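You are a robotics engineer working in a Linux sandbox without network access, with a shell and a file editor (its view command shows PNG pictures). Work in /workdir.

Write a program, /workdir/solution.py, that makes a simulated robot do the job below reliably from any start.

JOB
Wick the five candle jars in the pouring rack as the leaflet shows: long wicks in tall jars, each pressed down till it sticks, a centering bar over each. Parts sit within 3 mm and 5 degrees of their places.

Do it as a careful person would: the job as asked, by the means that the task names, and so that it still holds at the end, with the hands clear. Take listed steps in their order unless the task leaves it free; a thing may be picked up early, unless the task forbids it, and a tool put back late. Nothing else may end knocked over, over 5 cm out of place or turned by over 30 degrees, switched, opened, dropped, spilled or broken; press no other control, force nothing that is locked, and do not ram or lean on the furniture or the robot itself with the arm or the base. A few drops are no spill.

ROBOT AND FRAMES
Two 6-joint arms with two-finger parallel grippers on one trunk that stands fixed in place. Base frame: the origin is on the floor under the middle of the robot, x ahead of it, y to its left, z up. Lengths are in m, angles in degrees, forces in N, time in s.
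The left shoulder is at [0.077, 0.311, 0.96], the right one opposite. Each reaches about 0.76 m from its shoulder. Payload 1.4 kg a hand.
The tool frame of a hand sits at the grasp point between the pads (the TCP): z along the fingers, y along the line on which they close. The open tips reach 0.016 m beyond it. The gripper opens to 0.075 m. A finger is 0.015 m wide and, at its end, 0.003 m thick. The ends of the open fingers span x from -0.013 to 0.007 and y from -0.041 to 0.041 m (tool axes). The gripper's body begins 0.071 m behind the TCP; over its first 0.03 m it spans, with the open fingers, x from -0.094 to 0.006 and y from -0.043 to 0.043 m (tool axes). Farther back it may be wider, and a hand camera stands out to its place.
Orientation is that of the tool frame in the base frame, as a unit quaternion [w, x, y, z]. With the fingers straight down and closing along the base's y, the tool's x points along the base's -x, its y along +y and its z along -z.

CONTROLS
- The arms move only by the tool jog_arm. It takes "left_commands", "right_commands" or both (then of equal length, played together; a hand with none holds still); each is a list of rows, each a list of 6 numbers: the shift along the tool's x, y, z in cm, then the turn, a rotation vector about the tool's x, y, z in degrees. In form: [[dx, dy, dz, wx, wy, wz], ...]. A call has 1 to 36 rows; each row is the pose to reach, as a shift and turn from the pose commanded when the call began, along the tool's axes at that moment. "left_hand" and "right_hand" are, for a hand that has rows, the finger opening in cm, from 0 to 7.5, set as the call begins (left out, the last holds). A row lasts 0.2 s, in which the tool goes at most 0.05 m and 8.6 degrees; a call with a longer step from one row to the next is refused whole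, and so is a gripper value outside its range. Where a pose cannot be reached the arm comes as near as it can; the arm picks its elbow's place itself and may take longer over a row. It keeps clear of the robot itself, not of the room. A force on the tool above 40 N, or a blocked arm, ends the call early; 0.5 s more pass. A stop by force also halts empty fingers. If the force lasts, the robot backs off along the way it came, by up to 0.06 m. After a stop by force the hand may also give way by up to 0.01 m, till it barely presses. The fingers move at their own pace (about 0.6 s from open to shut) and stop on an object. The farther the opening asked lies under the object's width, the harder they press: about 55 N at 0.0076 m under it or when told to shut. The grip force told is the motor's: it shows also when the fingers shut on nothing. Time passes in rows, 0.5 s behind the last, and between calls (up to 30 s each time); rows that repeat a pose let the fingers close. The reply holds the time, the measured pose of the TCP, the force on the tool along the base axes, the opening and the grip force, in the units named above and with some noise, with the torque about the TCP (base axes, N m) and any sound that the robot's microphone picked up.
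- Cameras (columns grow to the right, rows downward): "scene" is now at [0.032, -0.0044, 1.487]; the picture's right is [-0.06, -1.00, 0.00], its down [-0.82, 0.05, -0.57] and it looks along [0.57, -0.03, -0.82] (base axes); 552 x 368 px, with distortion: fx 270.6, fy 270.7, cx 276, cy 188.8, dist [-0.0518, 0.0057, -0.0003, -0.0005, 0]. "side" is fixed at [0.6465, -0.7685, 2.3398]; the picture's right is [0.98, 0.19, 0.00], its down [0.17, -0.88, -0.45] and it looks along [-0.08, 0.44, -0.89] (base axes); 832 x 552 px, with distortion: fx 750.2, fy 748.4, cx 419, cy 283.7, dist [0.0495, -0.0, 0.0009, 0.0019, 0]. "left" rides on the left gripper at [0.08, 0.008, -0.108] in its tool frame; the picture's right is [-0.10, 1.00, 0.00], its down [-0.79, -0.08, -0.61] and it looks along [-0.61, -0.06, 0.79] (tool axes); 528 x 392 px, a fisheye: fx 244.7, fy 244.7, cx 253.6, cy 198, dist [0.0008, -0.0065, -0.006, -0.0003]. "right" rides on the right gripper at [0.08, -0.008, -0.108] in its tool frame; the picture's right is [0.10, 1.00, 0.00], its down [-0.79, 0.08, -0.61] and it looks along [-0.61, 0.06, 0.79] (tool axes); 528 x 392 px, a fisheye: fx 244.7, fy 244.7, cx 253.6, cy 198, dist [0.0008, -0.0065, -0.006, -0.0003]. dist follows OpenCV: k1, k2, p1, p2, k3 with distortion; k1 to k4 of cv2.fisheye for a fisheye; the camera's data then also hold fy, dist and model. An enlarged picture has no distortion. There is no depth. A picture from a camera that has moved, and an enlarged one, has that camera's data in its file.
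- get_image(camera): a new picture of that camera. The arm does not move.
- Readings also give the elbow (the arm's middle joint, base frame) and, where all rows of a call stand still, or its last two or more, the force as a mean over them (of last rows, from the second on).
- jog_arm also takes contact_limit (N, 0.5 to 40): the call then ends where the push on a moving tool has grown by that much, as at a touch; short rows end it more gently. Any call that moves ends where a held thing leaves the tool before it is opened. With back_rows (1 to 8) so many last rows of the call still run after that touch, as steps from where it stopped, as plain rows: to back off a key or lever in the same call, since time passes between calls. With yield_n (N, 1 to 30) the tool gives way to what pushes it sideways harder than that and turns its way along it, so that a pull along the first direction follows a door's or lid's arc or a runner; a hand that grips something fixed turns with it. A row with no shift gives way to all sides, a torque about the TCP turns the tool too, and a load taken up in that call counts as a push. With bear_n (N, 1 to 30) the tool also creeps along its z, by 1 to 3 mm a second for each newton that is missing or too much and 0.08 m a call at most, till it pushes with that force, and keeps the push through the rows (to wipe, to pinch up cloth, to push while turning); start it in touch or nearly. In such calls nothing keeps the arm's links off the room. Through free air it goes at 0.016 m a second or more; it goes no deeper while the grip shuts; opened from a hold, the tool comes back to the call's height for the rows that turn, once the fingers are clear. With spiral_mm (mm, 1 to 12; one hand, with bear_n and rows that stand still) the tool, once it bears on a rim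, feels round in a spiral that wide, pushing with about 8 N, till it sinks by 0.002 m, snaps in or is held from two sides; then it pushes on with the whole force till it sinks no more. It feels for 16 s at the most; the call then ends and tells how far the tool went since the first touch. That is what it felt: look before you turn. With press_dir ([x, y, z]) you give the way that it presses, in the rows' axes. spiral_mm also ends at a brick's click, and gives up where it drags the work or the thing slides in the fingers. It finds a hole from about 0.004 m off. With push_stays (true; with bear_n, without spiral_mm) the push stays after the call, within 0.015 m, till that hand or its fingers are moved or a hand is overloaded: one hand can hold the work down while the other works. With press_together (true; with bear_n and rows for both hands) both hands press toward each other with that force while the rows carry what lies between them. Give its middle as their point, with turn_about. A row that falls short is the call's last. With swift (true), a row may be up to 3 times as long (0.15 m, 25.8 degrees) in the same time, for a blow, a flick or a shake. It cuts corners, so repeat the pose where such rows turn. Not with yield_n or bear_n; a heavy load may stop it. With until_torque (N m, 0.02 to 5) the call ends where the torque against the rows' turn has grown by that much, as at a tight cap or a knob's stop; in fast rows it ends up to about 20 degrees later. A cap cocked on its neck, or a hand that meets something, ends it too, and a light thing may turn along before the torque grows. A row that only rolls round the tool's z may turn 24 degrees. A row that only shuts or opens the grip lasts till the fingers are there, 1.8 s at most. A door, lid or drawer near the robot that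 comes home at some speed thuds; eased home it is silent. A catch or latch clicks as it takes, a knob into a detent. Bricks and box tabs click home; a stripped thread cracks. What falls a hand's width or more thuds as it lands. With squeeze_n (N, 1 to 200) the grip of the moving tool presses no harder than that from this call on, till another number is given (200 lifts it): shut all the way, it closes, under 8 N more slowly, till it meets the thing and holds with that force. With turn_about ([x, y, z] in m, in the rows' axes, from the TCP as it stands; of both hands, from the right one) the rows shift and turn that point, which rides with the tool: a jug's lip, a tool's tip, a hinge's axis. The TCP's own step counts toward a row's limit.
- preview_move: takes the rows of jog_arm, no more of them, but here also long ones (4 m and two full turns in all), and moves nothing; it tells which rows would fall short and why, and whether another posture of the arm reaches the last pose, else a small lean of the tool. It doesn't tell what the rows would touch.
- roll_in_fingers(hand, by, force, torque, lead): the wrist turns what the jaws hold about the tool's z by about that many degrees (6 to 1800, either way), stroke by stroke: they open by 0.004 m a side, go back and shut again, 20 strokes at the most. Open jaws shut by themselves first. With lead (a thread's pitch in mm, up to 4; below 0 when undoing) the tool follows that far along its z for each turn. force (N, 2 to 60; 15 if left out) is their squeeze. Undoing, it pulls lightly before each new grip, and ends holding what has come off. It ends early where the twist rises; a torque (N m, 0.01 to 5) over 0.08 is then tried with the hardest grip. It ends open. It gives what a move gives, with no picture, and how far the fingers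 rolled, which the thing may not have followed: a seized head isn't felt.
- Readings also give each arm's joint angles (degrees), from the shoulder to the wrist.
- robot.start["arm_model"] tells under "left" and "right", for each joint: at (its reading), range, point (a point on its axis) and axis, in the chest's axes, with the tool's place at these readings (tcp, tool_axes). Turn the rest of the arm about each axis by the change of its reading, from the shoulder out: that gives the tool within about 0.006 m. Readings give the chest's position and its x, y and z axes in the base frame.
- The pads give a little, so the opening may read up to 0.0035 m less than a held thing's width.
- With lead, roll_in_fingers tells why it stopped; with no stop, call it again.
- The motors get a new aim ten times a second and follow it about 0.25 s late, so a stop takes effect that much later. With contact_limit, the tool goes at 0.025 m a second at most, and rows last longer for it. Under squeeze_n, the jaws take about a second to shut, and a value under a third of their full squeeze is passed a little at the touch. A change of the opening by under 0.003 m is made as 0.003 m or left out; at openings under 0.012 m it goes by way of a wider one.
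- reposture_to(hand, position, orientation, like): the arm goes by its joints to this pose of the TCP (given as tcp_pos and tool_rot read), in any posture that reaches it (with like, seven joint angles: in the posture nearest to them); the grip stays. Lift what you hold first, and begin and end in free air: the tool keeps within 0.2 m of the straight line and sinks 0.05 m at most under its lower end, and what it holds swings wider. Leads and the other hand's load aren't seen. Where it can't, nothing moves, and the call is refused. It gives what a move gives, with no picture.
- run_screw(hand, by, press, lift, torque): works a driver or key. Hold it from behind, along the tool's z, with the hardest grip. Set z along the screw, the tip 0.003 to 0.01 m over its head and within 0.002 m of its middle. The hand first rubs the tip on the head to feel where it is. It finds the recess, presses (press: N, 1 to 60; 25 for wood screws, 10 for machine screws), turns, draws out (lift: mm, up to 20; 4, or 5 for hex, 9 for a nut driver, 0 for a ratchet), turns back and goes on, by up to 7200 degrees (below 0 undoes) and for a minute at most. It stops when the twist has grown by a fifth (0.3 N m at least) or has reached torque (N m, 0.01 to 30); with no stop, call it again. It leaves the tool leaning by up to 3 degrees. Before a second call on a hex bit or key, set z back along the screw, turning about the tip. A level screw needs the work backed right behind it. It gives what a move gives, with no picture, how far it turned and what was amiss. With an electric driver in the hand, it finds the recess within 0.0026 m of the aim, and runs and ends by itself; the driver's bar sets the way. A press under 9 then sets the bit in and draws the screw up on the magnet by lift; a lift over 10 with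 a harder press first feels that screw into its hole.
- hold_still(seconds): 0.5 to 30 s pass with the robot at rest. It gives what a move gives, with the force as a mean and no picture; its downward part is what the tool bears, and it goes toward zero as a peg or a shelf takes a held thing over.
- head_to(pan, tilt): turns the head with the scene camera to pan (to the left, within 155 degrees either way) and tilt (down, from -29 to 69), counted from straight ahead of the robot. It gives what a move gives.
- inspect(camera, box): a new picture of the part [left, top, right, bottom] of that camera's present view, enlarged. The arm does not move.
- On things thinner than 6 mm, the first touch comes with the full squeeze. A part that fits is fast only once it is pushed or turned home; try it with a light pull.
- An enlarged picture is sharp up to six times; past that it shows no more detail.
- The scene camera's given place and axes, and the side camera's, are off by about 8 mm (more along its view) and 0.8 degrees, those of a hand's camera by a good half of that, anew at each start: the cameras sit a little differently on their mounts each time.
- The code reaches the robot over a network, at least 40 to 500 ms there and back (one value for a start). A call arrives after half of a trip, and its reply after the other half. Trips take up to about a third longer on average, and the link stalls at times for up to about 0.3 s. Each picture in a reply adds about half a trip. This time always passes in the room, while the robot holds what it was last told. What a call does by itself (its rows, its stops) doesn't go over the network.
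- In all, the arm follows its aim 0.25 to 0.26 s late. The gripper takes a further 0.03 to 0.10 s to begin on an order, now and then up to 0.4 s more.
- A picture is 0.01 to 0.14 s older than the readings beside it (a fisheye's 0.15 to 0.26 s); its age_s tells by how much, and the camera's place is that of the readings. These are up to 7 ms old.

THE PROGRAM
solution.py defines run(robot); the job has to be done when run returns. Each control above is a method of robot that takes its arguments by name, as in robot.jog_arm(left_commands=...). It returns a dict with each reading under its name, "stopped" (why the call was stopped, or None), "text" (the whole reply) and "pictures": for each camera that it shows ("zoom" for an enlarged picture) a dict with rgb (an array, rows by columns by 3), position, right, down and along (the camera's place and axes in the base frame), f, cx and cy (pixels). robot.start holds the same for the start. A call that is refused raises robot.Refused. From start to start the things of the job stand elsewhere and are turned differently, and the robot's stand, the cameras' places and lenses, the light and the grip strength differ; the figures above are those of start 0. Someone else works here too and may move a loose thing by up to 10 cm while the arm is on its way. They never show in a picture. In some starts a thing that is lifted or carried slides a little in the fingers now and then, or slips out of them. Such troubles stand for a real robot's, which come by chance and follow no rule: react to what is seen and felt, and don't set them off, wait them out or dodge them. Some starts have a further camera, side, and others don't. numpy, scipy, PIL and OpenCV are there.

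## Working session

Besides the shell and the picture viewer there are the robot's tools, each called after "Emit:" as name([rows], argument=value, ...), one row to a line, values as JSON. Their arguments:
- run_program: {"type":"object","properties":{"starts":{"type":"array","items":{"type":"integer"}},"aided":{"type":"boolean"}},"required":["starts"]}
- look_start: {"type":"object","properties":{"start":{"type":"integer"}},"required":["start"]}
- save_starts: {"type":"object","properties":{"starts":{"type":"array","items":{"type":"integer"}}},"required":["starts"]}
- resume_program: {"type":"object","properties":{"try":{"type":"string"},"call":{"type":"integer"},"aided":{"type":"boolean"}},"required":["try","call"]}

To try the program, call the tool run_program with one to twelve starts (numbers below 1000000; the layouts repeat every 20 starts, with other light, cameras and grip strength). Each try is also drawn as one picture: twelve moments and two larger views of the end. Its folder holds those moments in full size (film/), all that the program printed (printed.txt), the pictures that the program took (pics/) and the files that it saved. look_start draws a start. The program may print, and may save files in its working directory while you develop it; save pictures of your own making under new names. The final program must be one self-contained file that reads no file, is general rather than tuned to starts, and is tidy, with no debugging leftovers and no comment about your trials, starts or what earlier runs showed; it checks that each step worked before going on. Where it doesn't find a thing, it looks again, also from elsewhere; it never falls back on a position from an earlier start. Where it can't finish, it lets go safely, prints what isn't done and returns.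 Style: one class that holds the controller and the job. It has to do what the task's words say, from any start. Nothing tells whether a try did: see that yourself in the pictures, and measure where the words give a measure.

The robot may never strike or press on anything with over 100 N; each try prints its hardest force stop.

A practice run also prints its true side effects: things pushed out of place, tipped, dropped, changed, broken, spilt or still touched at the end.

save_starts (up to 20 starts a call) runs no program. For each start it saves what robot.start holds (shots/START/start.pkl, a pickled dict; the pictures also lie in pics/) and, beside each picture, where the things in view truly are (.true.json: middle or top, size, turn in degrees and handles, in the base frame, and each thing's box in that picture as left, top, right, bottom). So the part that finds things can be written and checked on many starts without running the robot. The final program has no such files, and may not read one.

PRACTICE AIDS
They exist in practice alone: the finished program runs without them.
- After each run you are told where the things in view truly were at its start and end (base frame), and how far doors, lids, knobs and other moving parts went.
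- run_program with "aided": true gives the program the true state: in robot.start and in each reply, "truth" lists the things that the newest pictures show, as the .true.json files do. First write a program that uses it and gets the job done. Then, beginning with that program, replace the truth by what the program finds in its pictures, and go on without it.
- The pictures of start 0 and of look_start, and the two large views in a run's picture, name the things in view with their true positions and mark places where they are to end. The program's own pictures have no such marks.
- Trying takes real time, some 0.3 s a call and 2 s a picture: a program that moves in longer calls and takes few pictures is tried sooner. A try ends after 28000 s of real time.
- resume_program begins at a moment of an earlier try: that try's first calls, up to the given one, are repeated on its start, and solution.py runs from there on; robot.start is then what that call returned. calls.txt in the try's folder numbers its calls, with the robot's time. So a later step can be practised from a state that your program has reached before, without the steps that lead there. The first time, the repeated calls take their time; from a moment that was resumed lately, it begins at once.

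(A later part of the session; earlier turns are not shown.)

```bash
cd /workdir && wc runs/006_start11/out.txt && sed -n '1,230p' runs/006_start11/out.txt | cut -c1-200 | grep -v "view "
```

```text
  745 10377 62755 runs/006_start11/out.txt
  study_rack right 6 [0s]
  travel right  [0s]
    jog right n20  t5 at [ 433.46 -194.26  942.29] lag [-0.14  0.16 -1.18] [-0.55  0.29 -0.29] F [-0.3, 0.3, -0.5] w 0.075 0.0 
       TEXT right joints allow a turn about the tool's z of: [190.0, -50.0]
    jog right n1 {'right_hand': 4.0} t6 at [ 433.45 -193.97  941.8 ] lag [ 0.   0.3 -0.5] [ 0.27 -0.11 -0.03] F [1.4, 0.3, 1.0] w 0.04 0.0 
       TEXT right joints allow a turn about the tool's z of: [190.0, -50.0]
    jog right n1 {'right_hand': 7.5} t7 at [ 433.05 -194.88  940.9 ] lag [-0.4 -0.6 -1.4] [ 0.47  0.04 -0.07] F [0.8, 0.3, 1.1] w 0.075 0.0 
       TEXT right joints allow a turn about the tool's z of: [190.0, -50.0]
      rack: True q0.70/s1/v1.00 q0.70/s0/v1.00 d [-0.15  0.01 -0.  ] [-0.   -0.01 -0.28] now [490.85  20.01 750.  ] t0.0 y-99.3
  travel right  [9s]
  park left [9s]
    jog left n14  t12 at [290.82 441.12 971.07] lag [0.82 1.13 1.08] [ 0.34 -0.04 -0.19] F [0.7, -1.0, 0.3] w 0.075 0.1 
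       TEXT left joints allow a turn about the tool's z of: [110.0, -130.0]
    jog right n24  t17 at [353.96  63.9  948.4 ] lag [ 0.5  -1.41  4.92] [ 0.77 -0.46  0.37] F [2.2, 4.6, 1.4] w 0.075 0.0 
       TEXT right joints allow a turn about the tool's z of: [50.0, -190.0]
      rack: True q0.82/s3/v1.00 d [-0.21 -0.02  0.  ] [0.03 0.08 0.04] now [490.64  19.99 750.  ] t0.1 y-99.2
  travel right  [17s]
    jog right n31  t25 at [442.48 -45.67 988.71] lag [-1.63  0.82 -0.37] [-0.19  0.03 -0.29] F [-3.4, -1.8, -1.9] w 0.075 0.0 
       TEXT right joints allow a turn about the tool's z of: [30.0, 0.0]
      rack: True q0.77/s3/v1.00 d [-0.01 -0.02 -0.  ] [-0.01  0.01 -0.  ] now [490.63  19.97 750.  ] t0.1 y-99.2
  travel right  [23s]
    jog right n21  t30 at [360.47 -46.41 940.23] lag [-0.92 -0.89 -3.19] [-0.27  0.23  0.17] F [0.8, 1.8, 0.7] w 0.075 0.0 
       TEXT right joints allow a turn about the tool's z of: [110.0, -130.0]
      rack: True q0.78/s2/v1.00 d [ 0.01 -0.01 -0.  ] [-0.    0.   -0.07] now [490.64  19.96 750.  ] t0.1 y-99.3
  travel right  [27s]
    jog right n28  t37 at [496.29 -92.11 932.83] lag [0.23 0.81 3.87] [ 0.01 -0.58  0.54] F [-2.5, -0.3, -1.2] w 0.075 0.1 
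       TEXT right joints allow a turn about the tool's z of: [20.0, -30.0]
      rack: True q0.75/s2/v0.68 d [-0.   -0.03 -0.  ] [-0.    0.   -0.02] now [490.64  19.93 750.  ] t0.1 y-99.3
  travel right  [33s]
    jog right n21  t42 at [456.89 -25.59 921.7 ] lag [ 1.21 -0.98 -2.85] [ 0.18  0.87 -1.01] F [5.4, 3.2, 1.1] w 0.075 0.0 
       TEXT right joints allow a turn about the tool's z of: [150.0, -90.0]
      rack: True q0.78/s14/v0.84 d [-0.05  0.07  0.01] [-0.01 -0.01  0.43] now [490.59  20.01 750.01] t0.1 y-98.9
  study_rack left 6 [37s]
  travel left  [37s]
    jog left n23  t48 at [423.43 218.56 944.84] lag [-0.14  1.22  1.59] [0.05 0.04 0.45] F [1.5, 0.7, -0.2] w 0.075 0.1 
       TEXT left joints allow a turn about the tool's z of: [70.0, -170.0]
    jog left n1 {'left_hand': 4.0} t49 at [423.44 218.17 944.94] lag [ 0.  -0.4  0.1] [-0.36  0.04 -0.13] F [-0.1, 0.0, 0.1] w 0.04 0.1 
       TEXT left joints allow a turn about the tool's z of: [70.0, -170.0]
    jog left n1 {'left_hand': 7.5} t50 at [423.24 217.76 944.94] lag [-0.2 -0.8  0.1] [-0.19  0.11 -0.06] F [0.2, 1.5, -0.2] w 0.075 0.1 
       TEXT left joints allow a turn about the tool's z of: [70.0, -170.0]
      rack: True q0.75/s1/v0.96 q0.36/s1/v0.97 d [-0.18  0.09 -0.  ] [-0.01 -0.01 -0.01] now [490.41  20.09 750.01] t0.1 y-98.9
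  travel left  [45s]
  park right [45s]
    jog right n21  t56 at [ 295.52 -438.32  968.58] lag [ 5.94  0.35 -1.97] [ 0.27 -0.31  0.8 ] F [2.0, -0.1, 0.0] w 0.075 0.1 
       TEXT right joints allow a turn about the tool's z of: [140.0, -110.0]
    jog left n24  t61 at [369.69 -60.14 943.14] lag [-0.43 -1.19 -0.01] [-0.38  0.17 -0.31] F [-0.5, 2.2, -1.2] w 0.075 0.1 
       TEXT left joints allow a turn about the tool's z of: [40.0, -30.0]
      rack: True q0.77/s3/v1.00 d [-0.06  0.03  0.  ] [ 0.02  0.08 -0.01] now [490.34  20.12 750.01] t0.1 y-98.9
  travel left  [54s]
    jog left n32  t69 at [467.41  75.11 927.09] lag [-1.62 -0.16 -1.36] [ 0.32 -0.11  0.06] F [1.6, -2.4, 0.5] w 0.075 0.0 
       TEXT left joints allow a turn about the tool's z of: [10.0, -220.0]
      rack: True q0.75/s4/v0.72 d [-0.03  0.03 -0.  ] [-0.01  0.02  0.04] now [490.31  20.15 750.01] t0.2 y-98.9
  travel left  [60s]
    jog left n22  t74 at [351.87  50.08 944.45] lag [2.49 0.51 1.88] [0.09 0.21 0.06] F [-1.2, 0.1, -0.8] w 0.075 0.0 
       TEXT left joints allow a turn about the tool's z of: [150.0, -90.0]
      rack: True q0.80/s6/v1.00 d [-0.04  0.    0.  ] [-0.06  0.04  0.07] now [490.28  20.15 750.01] t0.2 y-98.8
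  travel left  [64s]
    jog left n26  t81 at [507.85 135.64 929.04] lag [-3.26 -0.89  0.55] [-0.17 -0.43 -0.53] F [-6.3, -0.1, -2.5] w 0.075 0.0 
       TEXT left joints allow a turn about the tool's z of: [80.0, -10.0]
      rack: True q0.77/s7/v0.57 d [-0.05  0.06 -0.  ] [-0.    0.02  0.11] now [490.23  20.21 750.  ] t0.2 y-98.7
  travel left  [70s]
    jog left n21  t86 at [447.55  54.16 922.27] lag [ 2.59  0.03 -1.56] [-0.09  0.54  0.73] F [2.2, -2.5, 0.8] w 0.075 0.0 
       TEXT left joints allow a turn about the tool's z of: [100.0, -130.0]
      rack: True q0.82/s4/v0.98 d [ 0.   -0.03  0.01] [ 0.02 -0.01 -0.1 ] now [490.23  20.18 750.01] t0.2 y-98.8
left [-0.17  0.25  0.17  3.57  1.86  1.71  1.28 -1.87  5.92  5.12] [12.24 -5.7  -4.88] [ 0.12 -0.57 -0.  ] [ 1.    0.87 -0.45] [ 0.31 -1.71 -3.18 -0.17 -0.18 -0.13]
right [-0.09 -1.28  1.11  3.08 -0.68  1.69  2.47 -2.15  4.66  6.15] [15.26 -0.22 -5.54] [-0.09 -0.22 -0.04] [ 0.61 -0.96  0.06] [-0.37  1.81  1.47  0.09  0.05  0.14]
===== jar 2
move left 0.4771889148768578 0.05 False [518.63 379.42 788.33] t175.0 y-80.0 lean -4.999999999999987
  pick  short jar [74s]
    jog left n1 {'left_hand': 6.4} t88 at [447.78  55.44 921.41] lag [ 0.   0.1 -0.1] [ 0.02 -0.01 -0.1 ] F [0.9, 0.2, -0.3] w 0.064 0.0 
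       TEXT left joints allow a turn about the tool's z of: [100.0, -130.0]
  travel left  [75s]
    jog left n32  t96 at [519.48 377.59 896.89] lag [ 0.95 -1.19  3.09] [ 0.18 -0.64 -0.73] F [-1.7, -0.7, -0.1] w 0.064 0.0 
       TEXT left joints allow a turn about the tool's z of: [200.0, -30.0]
    jog left n4  t97 at [521.35 378.99 841.05] lag [ 2.72 -0.48  7.85] [ 0.21 -0.81 -0.81] F [0.9, -0.3, 0.5] w 0.064 0.1 
       TEXT left joints allow a turn about the tool's z of: [200.0, -30.0]
      short jar: True q0.79/s2/v1.00 d [-0.76  0.62 -0.04] [0.04 0.12 0.01] now [517.24 383.62 749.96] t0.1 y70.0
    jog left n3  t98 at [519.01 377.67 819.27] lag [ 0.84 -1.3  -0.33] [-0.13  0.03  0.3 ] F [0.3, 0.3, 1.9] w 0.064 0.1 
       TEXT left joints allow a turn about the tool's z of: [200.0, -30.0]
      err [ 1.05 -2.34 -0.52] [-0.08  0.02  0.25]
    jog left n2  t99 at [518.11 380.48 818.6 ] lag [ 1.   -0.82 -1.51] [-0.19  0.15  0.79] F [0.2, 1.0, 0.1] w 0.064 0.1 
       TEXT left joints allow a turn about the tool's z of: [200.0, -30.0]
      err [ 0.16  0.47 -1.19] [-0.03  0.11  0.49]
      short jar: True q0.81/s3/v1.00 d [-0.05  0.17 -0.02] [0.05 0.03 0.01] now [517.19 383.8  749.94] t0.2 y70.0
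    jog left n4  t101 at [518.46 380.   787.87] lag [ 1.24  0.46 -2.04] [-0.23 -0.17  0.6 ] F [0.8, 0.3, 0.0] w 0.064 0.1 
       TEXT left joints allow a turn about the tool's z of: [200.0, -30.0]
      err [ 0.54 -0.16 -0.4 ] [-0.02 -0.36 -0.18]
      short jar: True q0.81/s5/v1.00 d [-0.01 -0.12  0.01] [-0.07 -0.    0.03] now [517.18 383.67 749.95] t0.1 y70.0
    jog left n2  t102 at [516.98 380.07 787.57] lag [ 0.07  1.64 -2.49] [-0.21 -0.16  0.48] F [-1.3, -1.4, -0.2] w 0.064 0.0 
       TEXT left joints allow a turn about the tool's z of: [200.0, -30.0]
      err [-0.93 -0.01 -0.71] [ 0.04 -0.15 -0.14]
    jog left n2  t103 at [517.07 378.24 787.01] lag [-0.75 -0.27 -3.79] [-0.27  0.1   0.64] F [-1.7, -0.3, 0.2] w 0.064 0.1 
       TEXT left joints allow a turn about the tool's z of: [200.0, -30.0]
      err [-0.83 -1.84 -1.27] [-0.04  0.26  0.16]
    jog left n2  t104 at [518.19 379.88 787.68] lag [-0.47 -0.47 -4.41] [-0.32  0.19  0.48] F [-0.6, -0.5, -0.2] w 0.064 0.0 
       TEXT left joints allow a turn about the tool's z of: [200.0, -30.0]
      err [ 0.28 -0.2  -0.6 ] [-0.05  0.09 -0.16]
    jog left n1 {'left_hand': 0, 'squeeze_n': 40} t106 at [518.08 379.5  787.5 ] lag [-0.57 -0.87 -4.61] [-0.33  0.35  0.47] F [0.9, 0.1, 1.0] w 0.049 32.8 
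       TEXT left joints allow a turn about the tool's z of: [200.0, -30.0]
    jog left n4  t108 at [514.54 378.24 802.9 ] lag [ -4.02  -2.02 -13.67] [-0.63  1.21  0.42] F [0.0, 0.2, -1.8] w 0.049 33.2 
       TEXT left joints allow a turn about the tool's z of: [200.0, -30.0]
      err [-3.54 -1.26 -9.6 ] [-0.3   0.86 -0.05]
      short jar: True q0.80/s2/v0.83 d [ 0.19 -1.2  -0.3 ] [-0.31  0.51  0.01] now [513.05 382.17 764.69] t1.6 y70.1
  insert left short jar 2 [96s]
  travel left  [96s]
    jog left n5  t110 at [512.2  378.65 880.64] lag [ -2.13  -0.86 -12.07] [-0.34  1.21  0.4 ] F [-1.0, 0.3, -1.9] w 0.049 33.1 
       TEXT left joints allow a turn about the tool's z of: [200.0, -30.0]
    jog left n17  t114 at [493.58  17.06 887.08] lag [ 3.99  0.4  -5.33] [-0.07  0.35  0.44] F [-0.2, 0.8, -0.9] w 0.049 33.0 
       TEXT left joints allow a turn about the tool's z of: [10.0, -20.0]
    jog left n4  t115 at [489.3   18.14 808.43] lag [ -0.3    1.33 -12.59] [0.43 1.52 0.61] F [3.8, -1.0, -0.7] w 0.049 33.2 
       TEXT left joints allow a turn about the tool's z of: [40.0, -20.0]
      rack: True q0.73/s4/v0.13 q0.71/s1/v0.13 d [ 0.02 -0.22  0.02] [-0.    0.01 -0.05] now [491.07  19.18 750.08] t0.1 y-99.3
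      short jar: True q0.75/s1/v0.83 q0.76/s0/v0.83 d [-0.03 -0.05  0.03] [-0.07  0.05 -0.11] now [488.91  23.05 769.53] t1.6 y36.3
  post_watch right   [107s]
  travel right  [107s]
    jog right n30  t123 at [ 483.63 -168.74  885.4 ] lag [ 0.76 -4.26  3.6 ] [-0.35 -0.29 -0.93] F [-0.9, -0.5, 1.1] w 0.075 0.1 
       TEXT right joints allow a turn about the tool's z of: [210.0, -20.0]
    jog left n2  t124 at [490.52  15.83 814.49] lag [ 0.51 -0.58  3.02] [-0.21 -0.4   0.21] F [2.1, -0.9, -1.7] w 0.049 32.2 
       TEXT left joints allow a turn about the tool's z of: [40.0, -20.0]
      err [ 0.86 -0.68  2.76] [-0.21 -0.41  0.2 ]
    jog left n2  t125 at [490.72  16.   814.4 ] lag [ 1.55 -1.02  5.79] [-0.53 -0.89  0.1 ] F [1.7, -0.3, -0.8] w 0.049 33.5 
       TEXT left joints allow a turn about the tool's z of: [40.0, -20.0]
      err [ 1.06 -0.51  2.67] [-0.32 -0.47 -0.11]
    jog left n2  t126 at [489.95  16.1  814.92] lag [ 1.27 -1.02  7.  ] [-0.49 -0.99  0.12] F [-1.8, 1.3, -0.5] w 0.049 32.5 
       TEXT left joints allow a turn about the tool's z of: [40.0, -20.0]
      err [ 0.29 -0.41  3.18] [ 0.02 -0.14  0.02]
    jog left n2  t127 at [490.05  16.1  814.82] lag [ 1.07 -0.94  7.  ] [-0.43 -1.02  0.14] F [-1.3, 0.8, -1.8] w 0.049 33.0 
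       TEXT left joints allow a turn about the tool's z of: [40.0, -20.0]
      err [ 0.38 -0.41  3.08] [ 0.02 -0.14  0.02]
    jog left n2  t128 at [490.05  16.1  814.92] lag [ 0.96 -0.9   7.12] [-0.37 -1.05  0.15] F [-1.3, 0.8, -0.8] w 0.049 32.7 
       TEXT left joints allow a turn about the tool's z of: [40.0, -20.0]
      err [ 0.38 -0.41  3.18] [ 0.02 -0.14  0.02]
      rack: True q0.74/s3/v0.15 q0.74/s0/v0.15 d [ 0.   -0.02 -0.  ] [ 0.01  0.01 -0.03] now [491.07  19.16 750.07] t0.1 y-99.3
      short jar: True q0.75/s0/v0.83 q0.76/s0/v0.83 d [-0.01 -0.03  0.02] [-0.01  0.01 -0.04] now [492.11  19.37 777.17] t0.2 y35.7
      rack: True q0.61/s2/v0.41 q0.61/s0/v0.41 d [-0.02  0.01 -0.01] [-0.02 -0.01 -0.  ] now [491.06  19.17 750.06] t0.1 y-99.3
      short jar: True q0.78/s18/v0.76 q0.81/s0/v0.75 d [-0.08 -0.22  0.73] [-0.18 -0.27  0.01] now [492.01  19.17 777.89] t0.5 y35.7
    jog left n2  t130 at [492.09  15.19 811.71] lag [ 2.79 -1.18  7.68] [-0.5  -1.03  0.08] F [-2.2, 0.7, -1.2] w 0.049 33.0 
       TEXT left joints allow a turn about the tool's z of: [40.0, -20.0]
      err [ 2.34 -1.25  3.64] [-0.09 -0.12 -0.04]
    jog left n2  t131 at [491.98  15.38 811.42] lag [ 3.57 -1.55  7.12] [-0.53 -1.02  0.03] F [1.1, -0.5, -1.1] w 0.049 33.1 
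       TEXT left joints allow a turn about the tool's z of: [40.0, -20.0]
      err [ 2.23 -1.05  3.35] [-0.09 -0.11 -0.05]
    jog left n2  t132 at [490.35  17.29 807.96] lag [2.38 0.15 3.31] [-0.34 -0.46  0.2 ] F [7.0, -3.2, -1.4] w 0.049 33.1 
       TEXT left joints allow a turn about the tool's z of: [40.0, -20.0]
      err [ 0.6   0.86 -0.11] [0.13 0.43 0.18]
    jog left n2  t133 at [489.07  16.64 807.61] lag [1.65 0.35 2.64] [ 0.05 -0.02 -0.05] F [2.5, -1.6, -1.1] w 0.049 32.9 
       TEXT left joints allow a turn about the tool's z of: [40.0, -20.0]
      err [-0.68  0.21 -0.46] [ 0.38  0.44 -0.25]
    jog left n2  t134 at [489.66  16.23 807.14] lag [1.57 0.13 1.74] [ 0.03 -0.23 -0.09] F [2.6, -1.1, -1.6] w 0.049 33.0 
       TEXT left joints allow a turn about the tool's z of: [50.0, -20.0]
      err [-0.09 -0.21 -0.93] [-0.02 -0.2  -0.05]
      rack: True q0.70/s4/v0.13 q0.75/s0/v0.14 d [ 0.02 -0.01  0.01] [-0.   -0.02 -0.02] now [491.09  19.05 750.05] t0.2 y-99.4
      short jar: True q0.76/s1/v0.83 d [-0.01 -0.06 -0.05] [-0.02  0.04 -0.03] now [490.67  19.76 768.83] t0.1 y35.5
      rack: True q0.59/s1/v0.39 q0.59/s0/v0.39 d [-0.    0.   -0.01] [-0.    0.01 -0.02] now [491.09  19.05 750.04] t0.2 y-99.5
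      short jar: True q0.81/s4/v0.76 d [-0.02 -0.03  0.08] [-0.07 -0.11 -0.05] now [490.65  19.74 768.91] t0.0 y35.4
    jog left n2  t136 at [488.6   16.36 807.38] lag [0.67 0.74 0.82] [-0.02 -0.43 -0.16] F [0.1, 0.5, -1.7] w 0.049 32.9 
       TEXT left joints allow a turn about the tool's z of: [40.0, -20.0]
      err [-1.19 -0.08 -0.72] [-0.08 -0.24 -0.1 ]
    jog left n2  t137 at [491.87  14.71 813.66] lag [ 2.68 -0.87  6.53] [-0.27 -1.04 -0.07] F [-5.0, 2.9, -0.6] w 0.049 32.6 
       TEXT left joints allow a turn about the tool's z of: [40.0, -20.0]
      err [ 2.08 -1.73  5.56] [-0.24 -0.6   0.08]
    jog left n2  t138 at [490.97  16.   812.1 ] lag [ 2.64 -0.84  7.69] [-0.29 -1.03 -0.02] F [-2.5, 1.4, -1.2] w 0.049 32.5 
       TEXT left joints allow a turn about the tool's z of: [40.0, -20.0]
      err [ 1.18 -0.44  4.  ] [-0.04 -0.06  0.05]
    jog left n2  t139 at [491.38  15.5  811.69] lag [ 2.84 -1.28  7.39] [-0.24 -1.12  0.03] F [-2.8, 2.0, -1.2] w 0.049 32.5 
       TEXT left joints allow a turn about the tool's z of: [40.0, -20.0]
      err [ 1.59 -0.94  3.59] [ 0.03 -0.16  0.05]
    jog left n2  t140 at [491.38  15.5  811.69] lag [ 2.98 -1.52  7.32] [-0.19 -1.13  0.08] F [-1.9, 1.9, -1.1] w 0.049 32.8 
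       TEXT left joints allow a turn about the tool's z of: [40.0, -20.0]
      err [ 1.59 -0.94  3.59] [ 0.03 -0.16  0.05]
    jog left n2  t141 at [491.18  15.89 810.44] lag [ 2.84 -1.23  5.97] [-0.16 -0.89  0.1 ] F [-0.4, 0.3, -1.3] w 0.049 32.8 
       TEXT left joints allow a turn about the tool's z of: [40.0, -20.0]
      err [ 1.39 -0.55  2.34] [0.   0.1  0.04]
    jog left n2  t142 at [490.29  15.61 809.54] lag [ 2.16 -1.53  4.99] [-0.15 -0.78  0.14] F [1.1, -0.7, -0.8] w 0.049 32.9 
       TEXT left joints allow a turn about the tool's z of: [40.0, -20.0]
      err [ 0.5  -0.83  1.44] [0.01 0.1  0.04]
    jog left n2  t143 at [490.79  16.29 809.45] lag [ 2.51 -1.18  4.88] [-0.08 -0.77  0.28] F [0.1, -0.8, -1.2] w 0.049 32.6 
       TEXT left joints allow a turn about the tool's z of: [40.0, -20.0]
      err [ 1.   -0.15  1.35] [0.08 0.01 0.13]
    jog left n2  t144 at [490.    16.05 806.29] lag [ 1.51 -0.99  4.25] [ 0.08 -0.72  0.06] F [-1.4, 1.1, -1.0] w 0.049 32.4 
       TEXT left joints allow a turn about the tool's z of: [40.0, -20.0]
      err [ 0.21 -0.39  1.69] [ 0.16  0.07 -0.23]
      rack: True q0.72/s2/v0.13 q0.76/s0/v0.14 d [-0.02  0.05  0.  ] [-0.01 -0.01  0.03] now [491.08  19.08 750.04] t0.2 y-99.5
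      short jar: True q0.75/s1/v0.83 q0.74/s0/v0.83 d [ 0.01 -0.02 -0.04] [-0.01  0.04 -0.06] now [491.56  19.   768.46] t0.4 y35.2
      rack: True q0.58/s0/v0.37 q0.59/s0/v0.38 d [ 0.02 -0.    0.  ] [0.01 0.02 0.02] now [491.1   19.07 750.04] t0.2 y-99.4
      short jar: True q0.78/s5/v0.75 d [-0.02 -0.07  0.39] [-0.06 -0.1  -0.03] now [491.56  18.93 768.86] t0.2 y35.1
    jog left n2  t146 at [490.91  14.91 805.71] lag [ 2.01 -1.74  7.04] [-0.36 -0.78 -0.25] F [-2.6, 0.4, 0.0] w 0.049 32.6 
       TEXT left joints allow a turn about the tool's z of: [40.0, -20.0]
      err [ 1.12 -1.56  4.12] [-0.37 -0.04 -0.34]
      rack: True q0.72/s6/v0.12 q0.75/s0/v0.12 d [0.   0.09 0.02] [-0.01 -0.01  0.05] now [491.11  19.15 750.04] t0.2 y-99.4
      short jar: True q0.73/s0/v0.83 q0.76/s0/v0.83 d [-0.02  0.02 -0.01] [ 0.    0.02 -0.06] now [491.98  17.69 767.66] t0.3 y35.1
      rack: True q0.60/s1/v0.37 q0.60/s0/v0.37 d [-0.01 -0.01 -0.  ] [ 0.02  0.01 -0.03] now [491.1   19.14 750.04] t0.2 y-99.4
      short jar: True q0.80/s6/v0.77 d [-0.13 -0.07  0.47] [-0.01 -0.05  0.07] now [491.85  17.61 768.12] t0.3 y35.1
    jog left n2  t148 at [490.39  14.63 803.26] lag [ 1.29 -2.26  6.25] [-0.21 -0.81 -0.31] F [3.3, -1.0, -0.7] w 0.049 32.6 
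       TEXT left joints allow a turn about the tool's z of: [40.0, -20.0]
      err [ 0.54 -1.91  3.35] [ 0.08 -0.07 -0.18]
      rack: True q0.71/s3/v0.11 q0.74/s0/v0.11 d [-0.04 -0.03  0.  ] [-0.01 -0.01  0.04] now [491.06  19.1  750.01] t0.2 y-99.4
      short jar: True q0.72/s1/v0.73 q0.75/s0/v0.73 d [-0.04 -0.01 -0.03] [ 0.    0.03 -0.05] now [491.74  18.49 765.47] t0.2 y35.2
      rack: True q0.66/s0/v0.33 q0.66/s0/v0.33 d [-0. -0.  0.] [ 0.02  0.01 -0.01] now [491.06  19.1  750.01] t0.2 y-99.4
```

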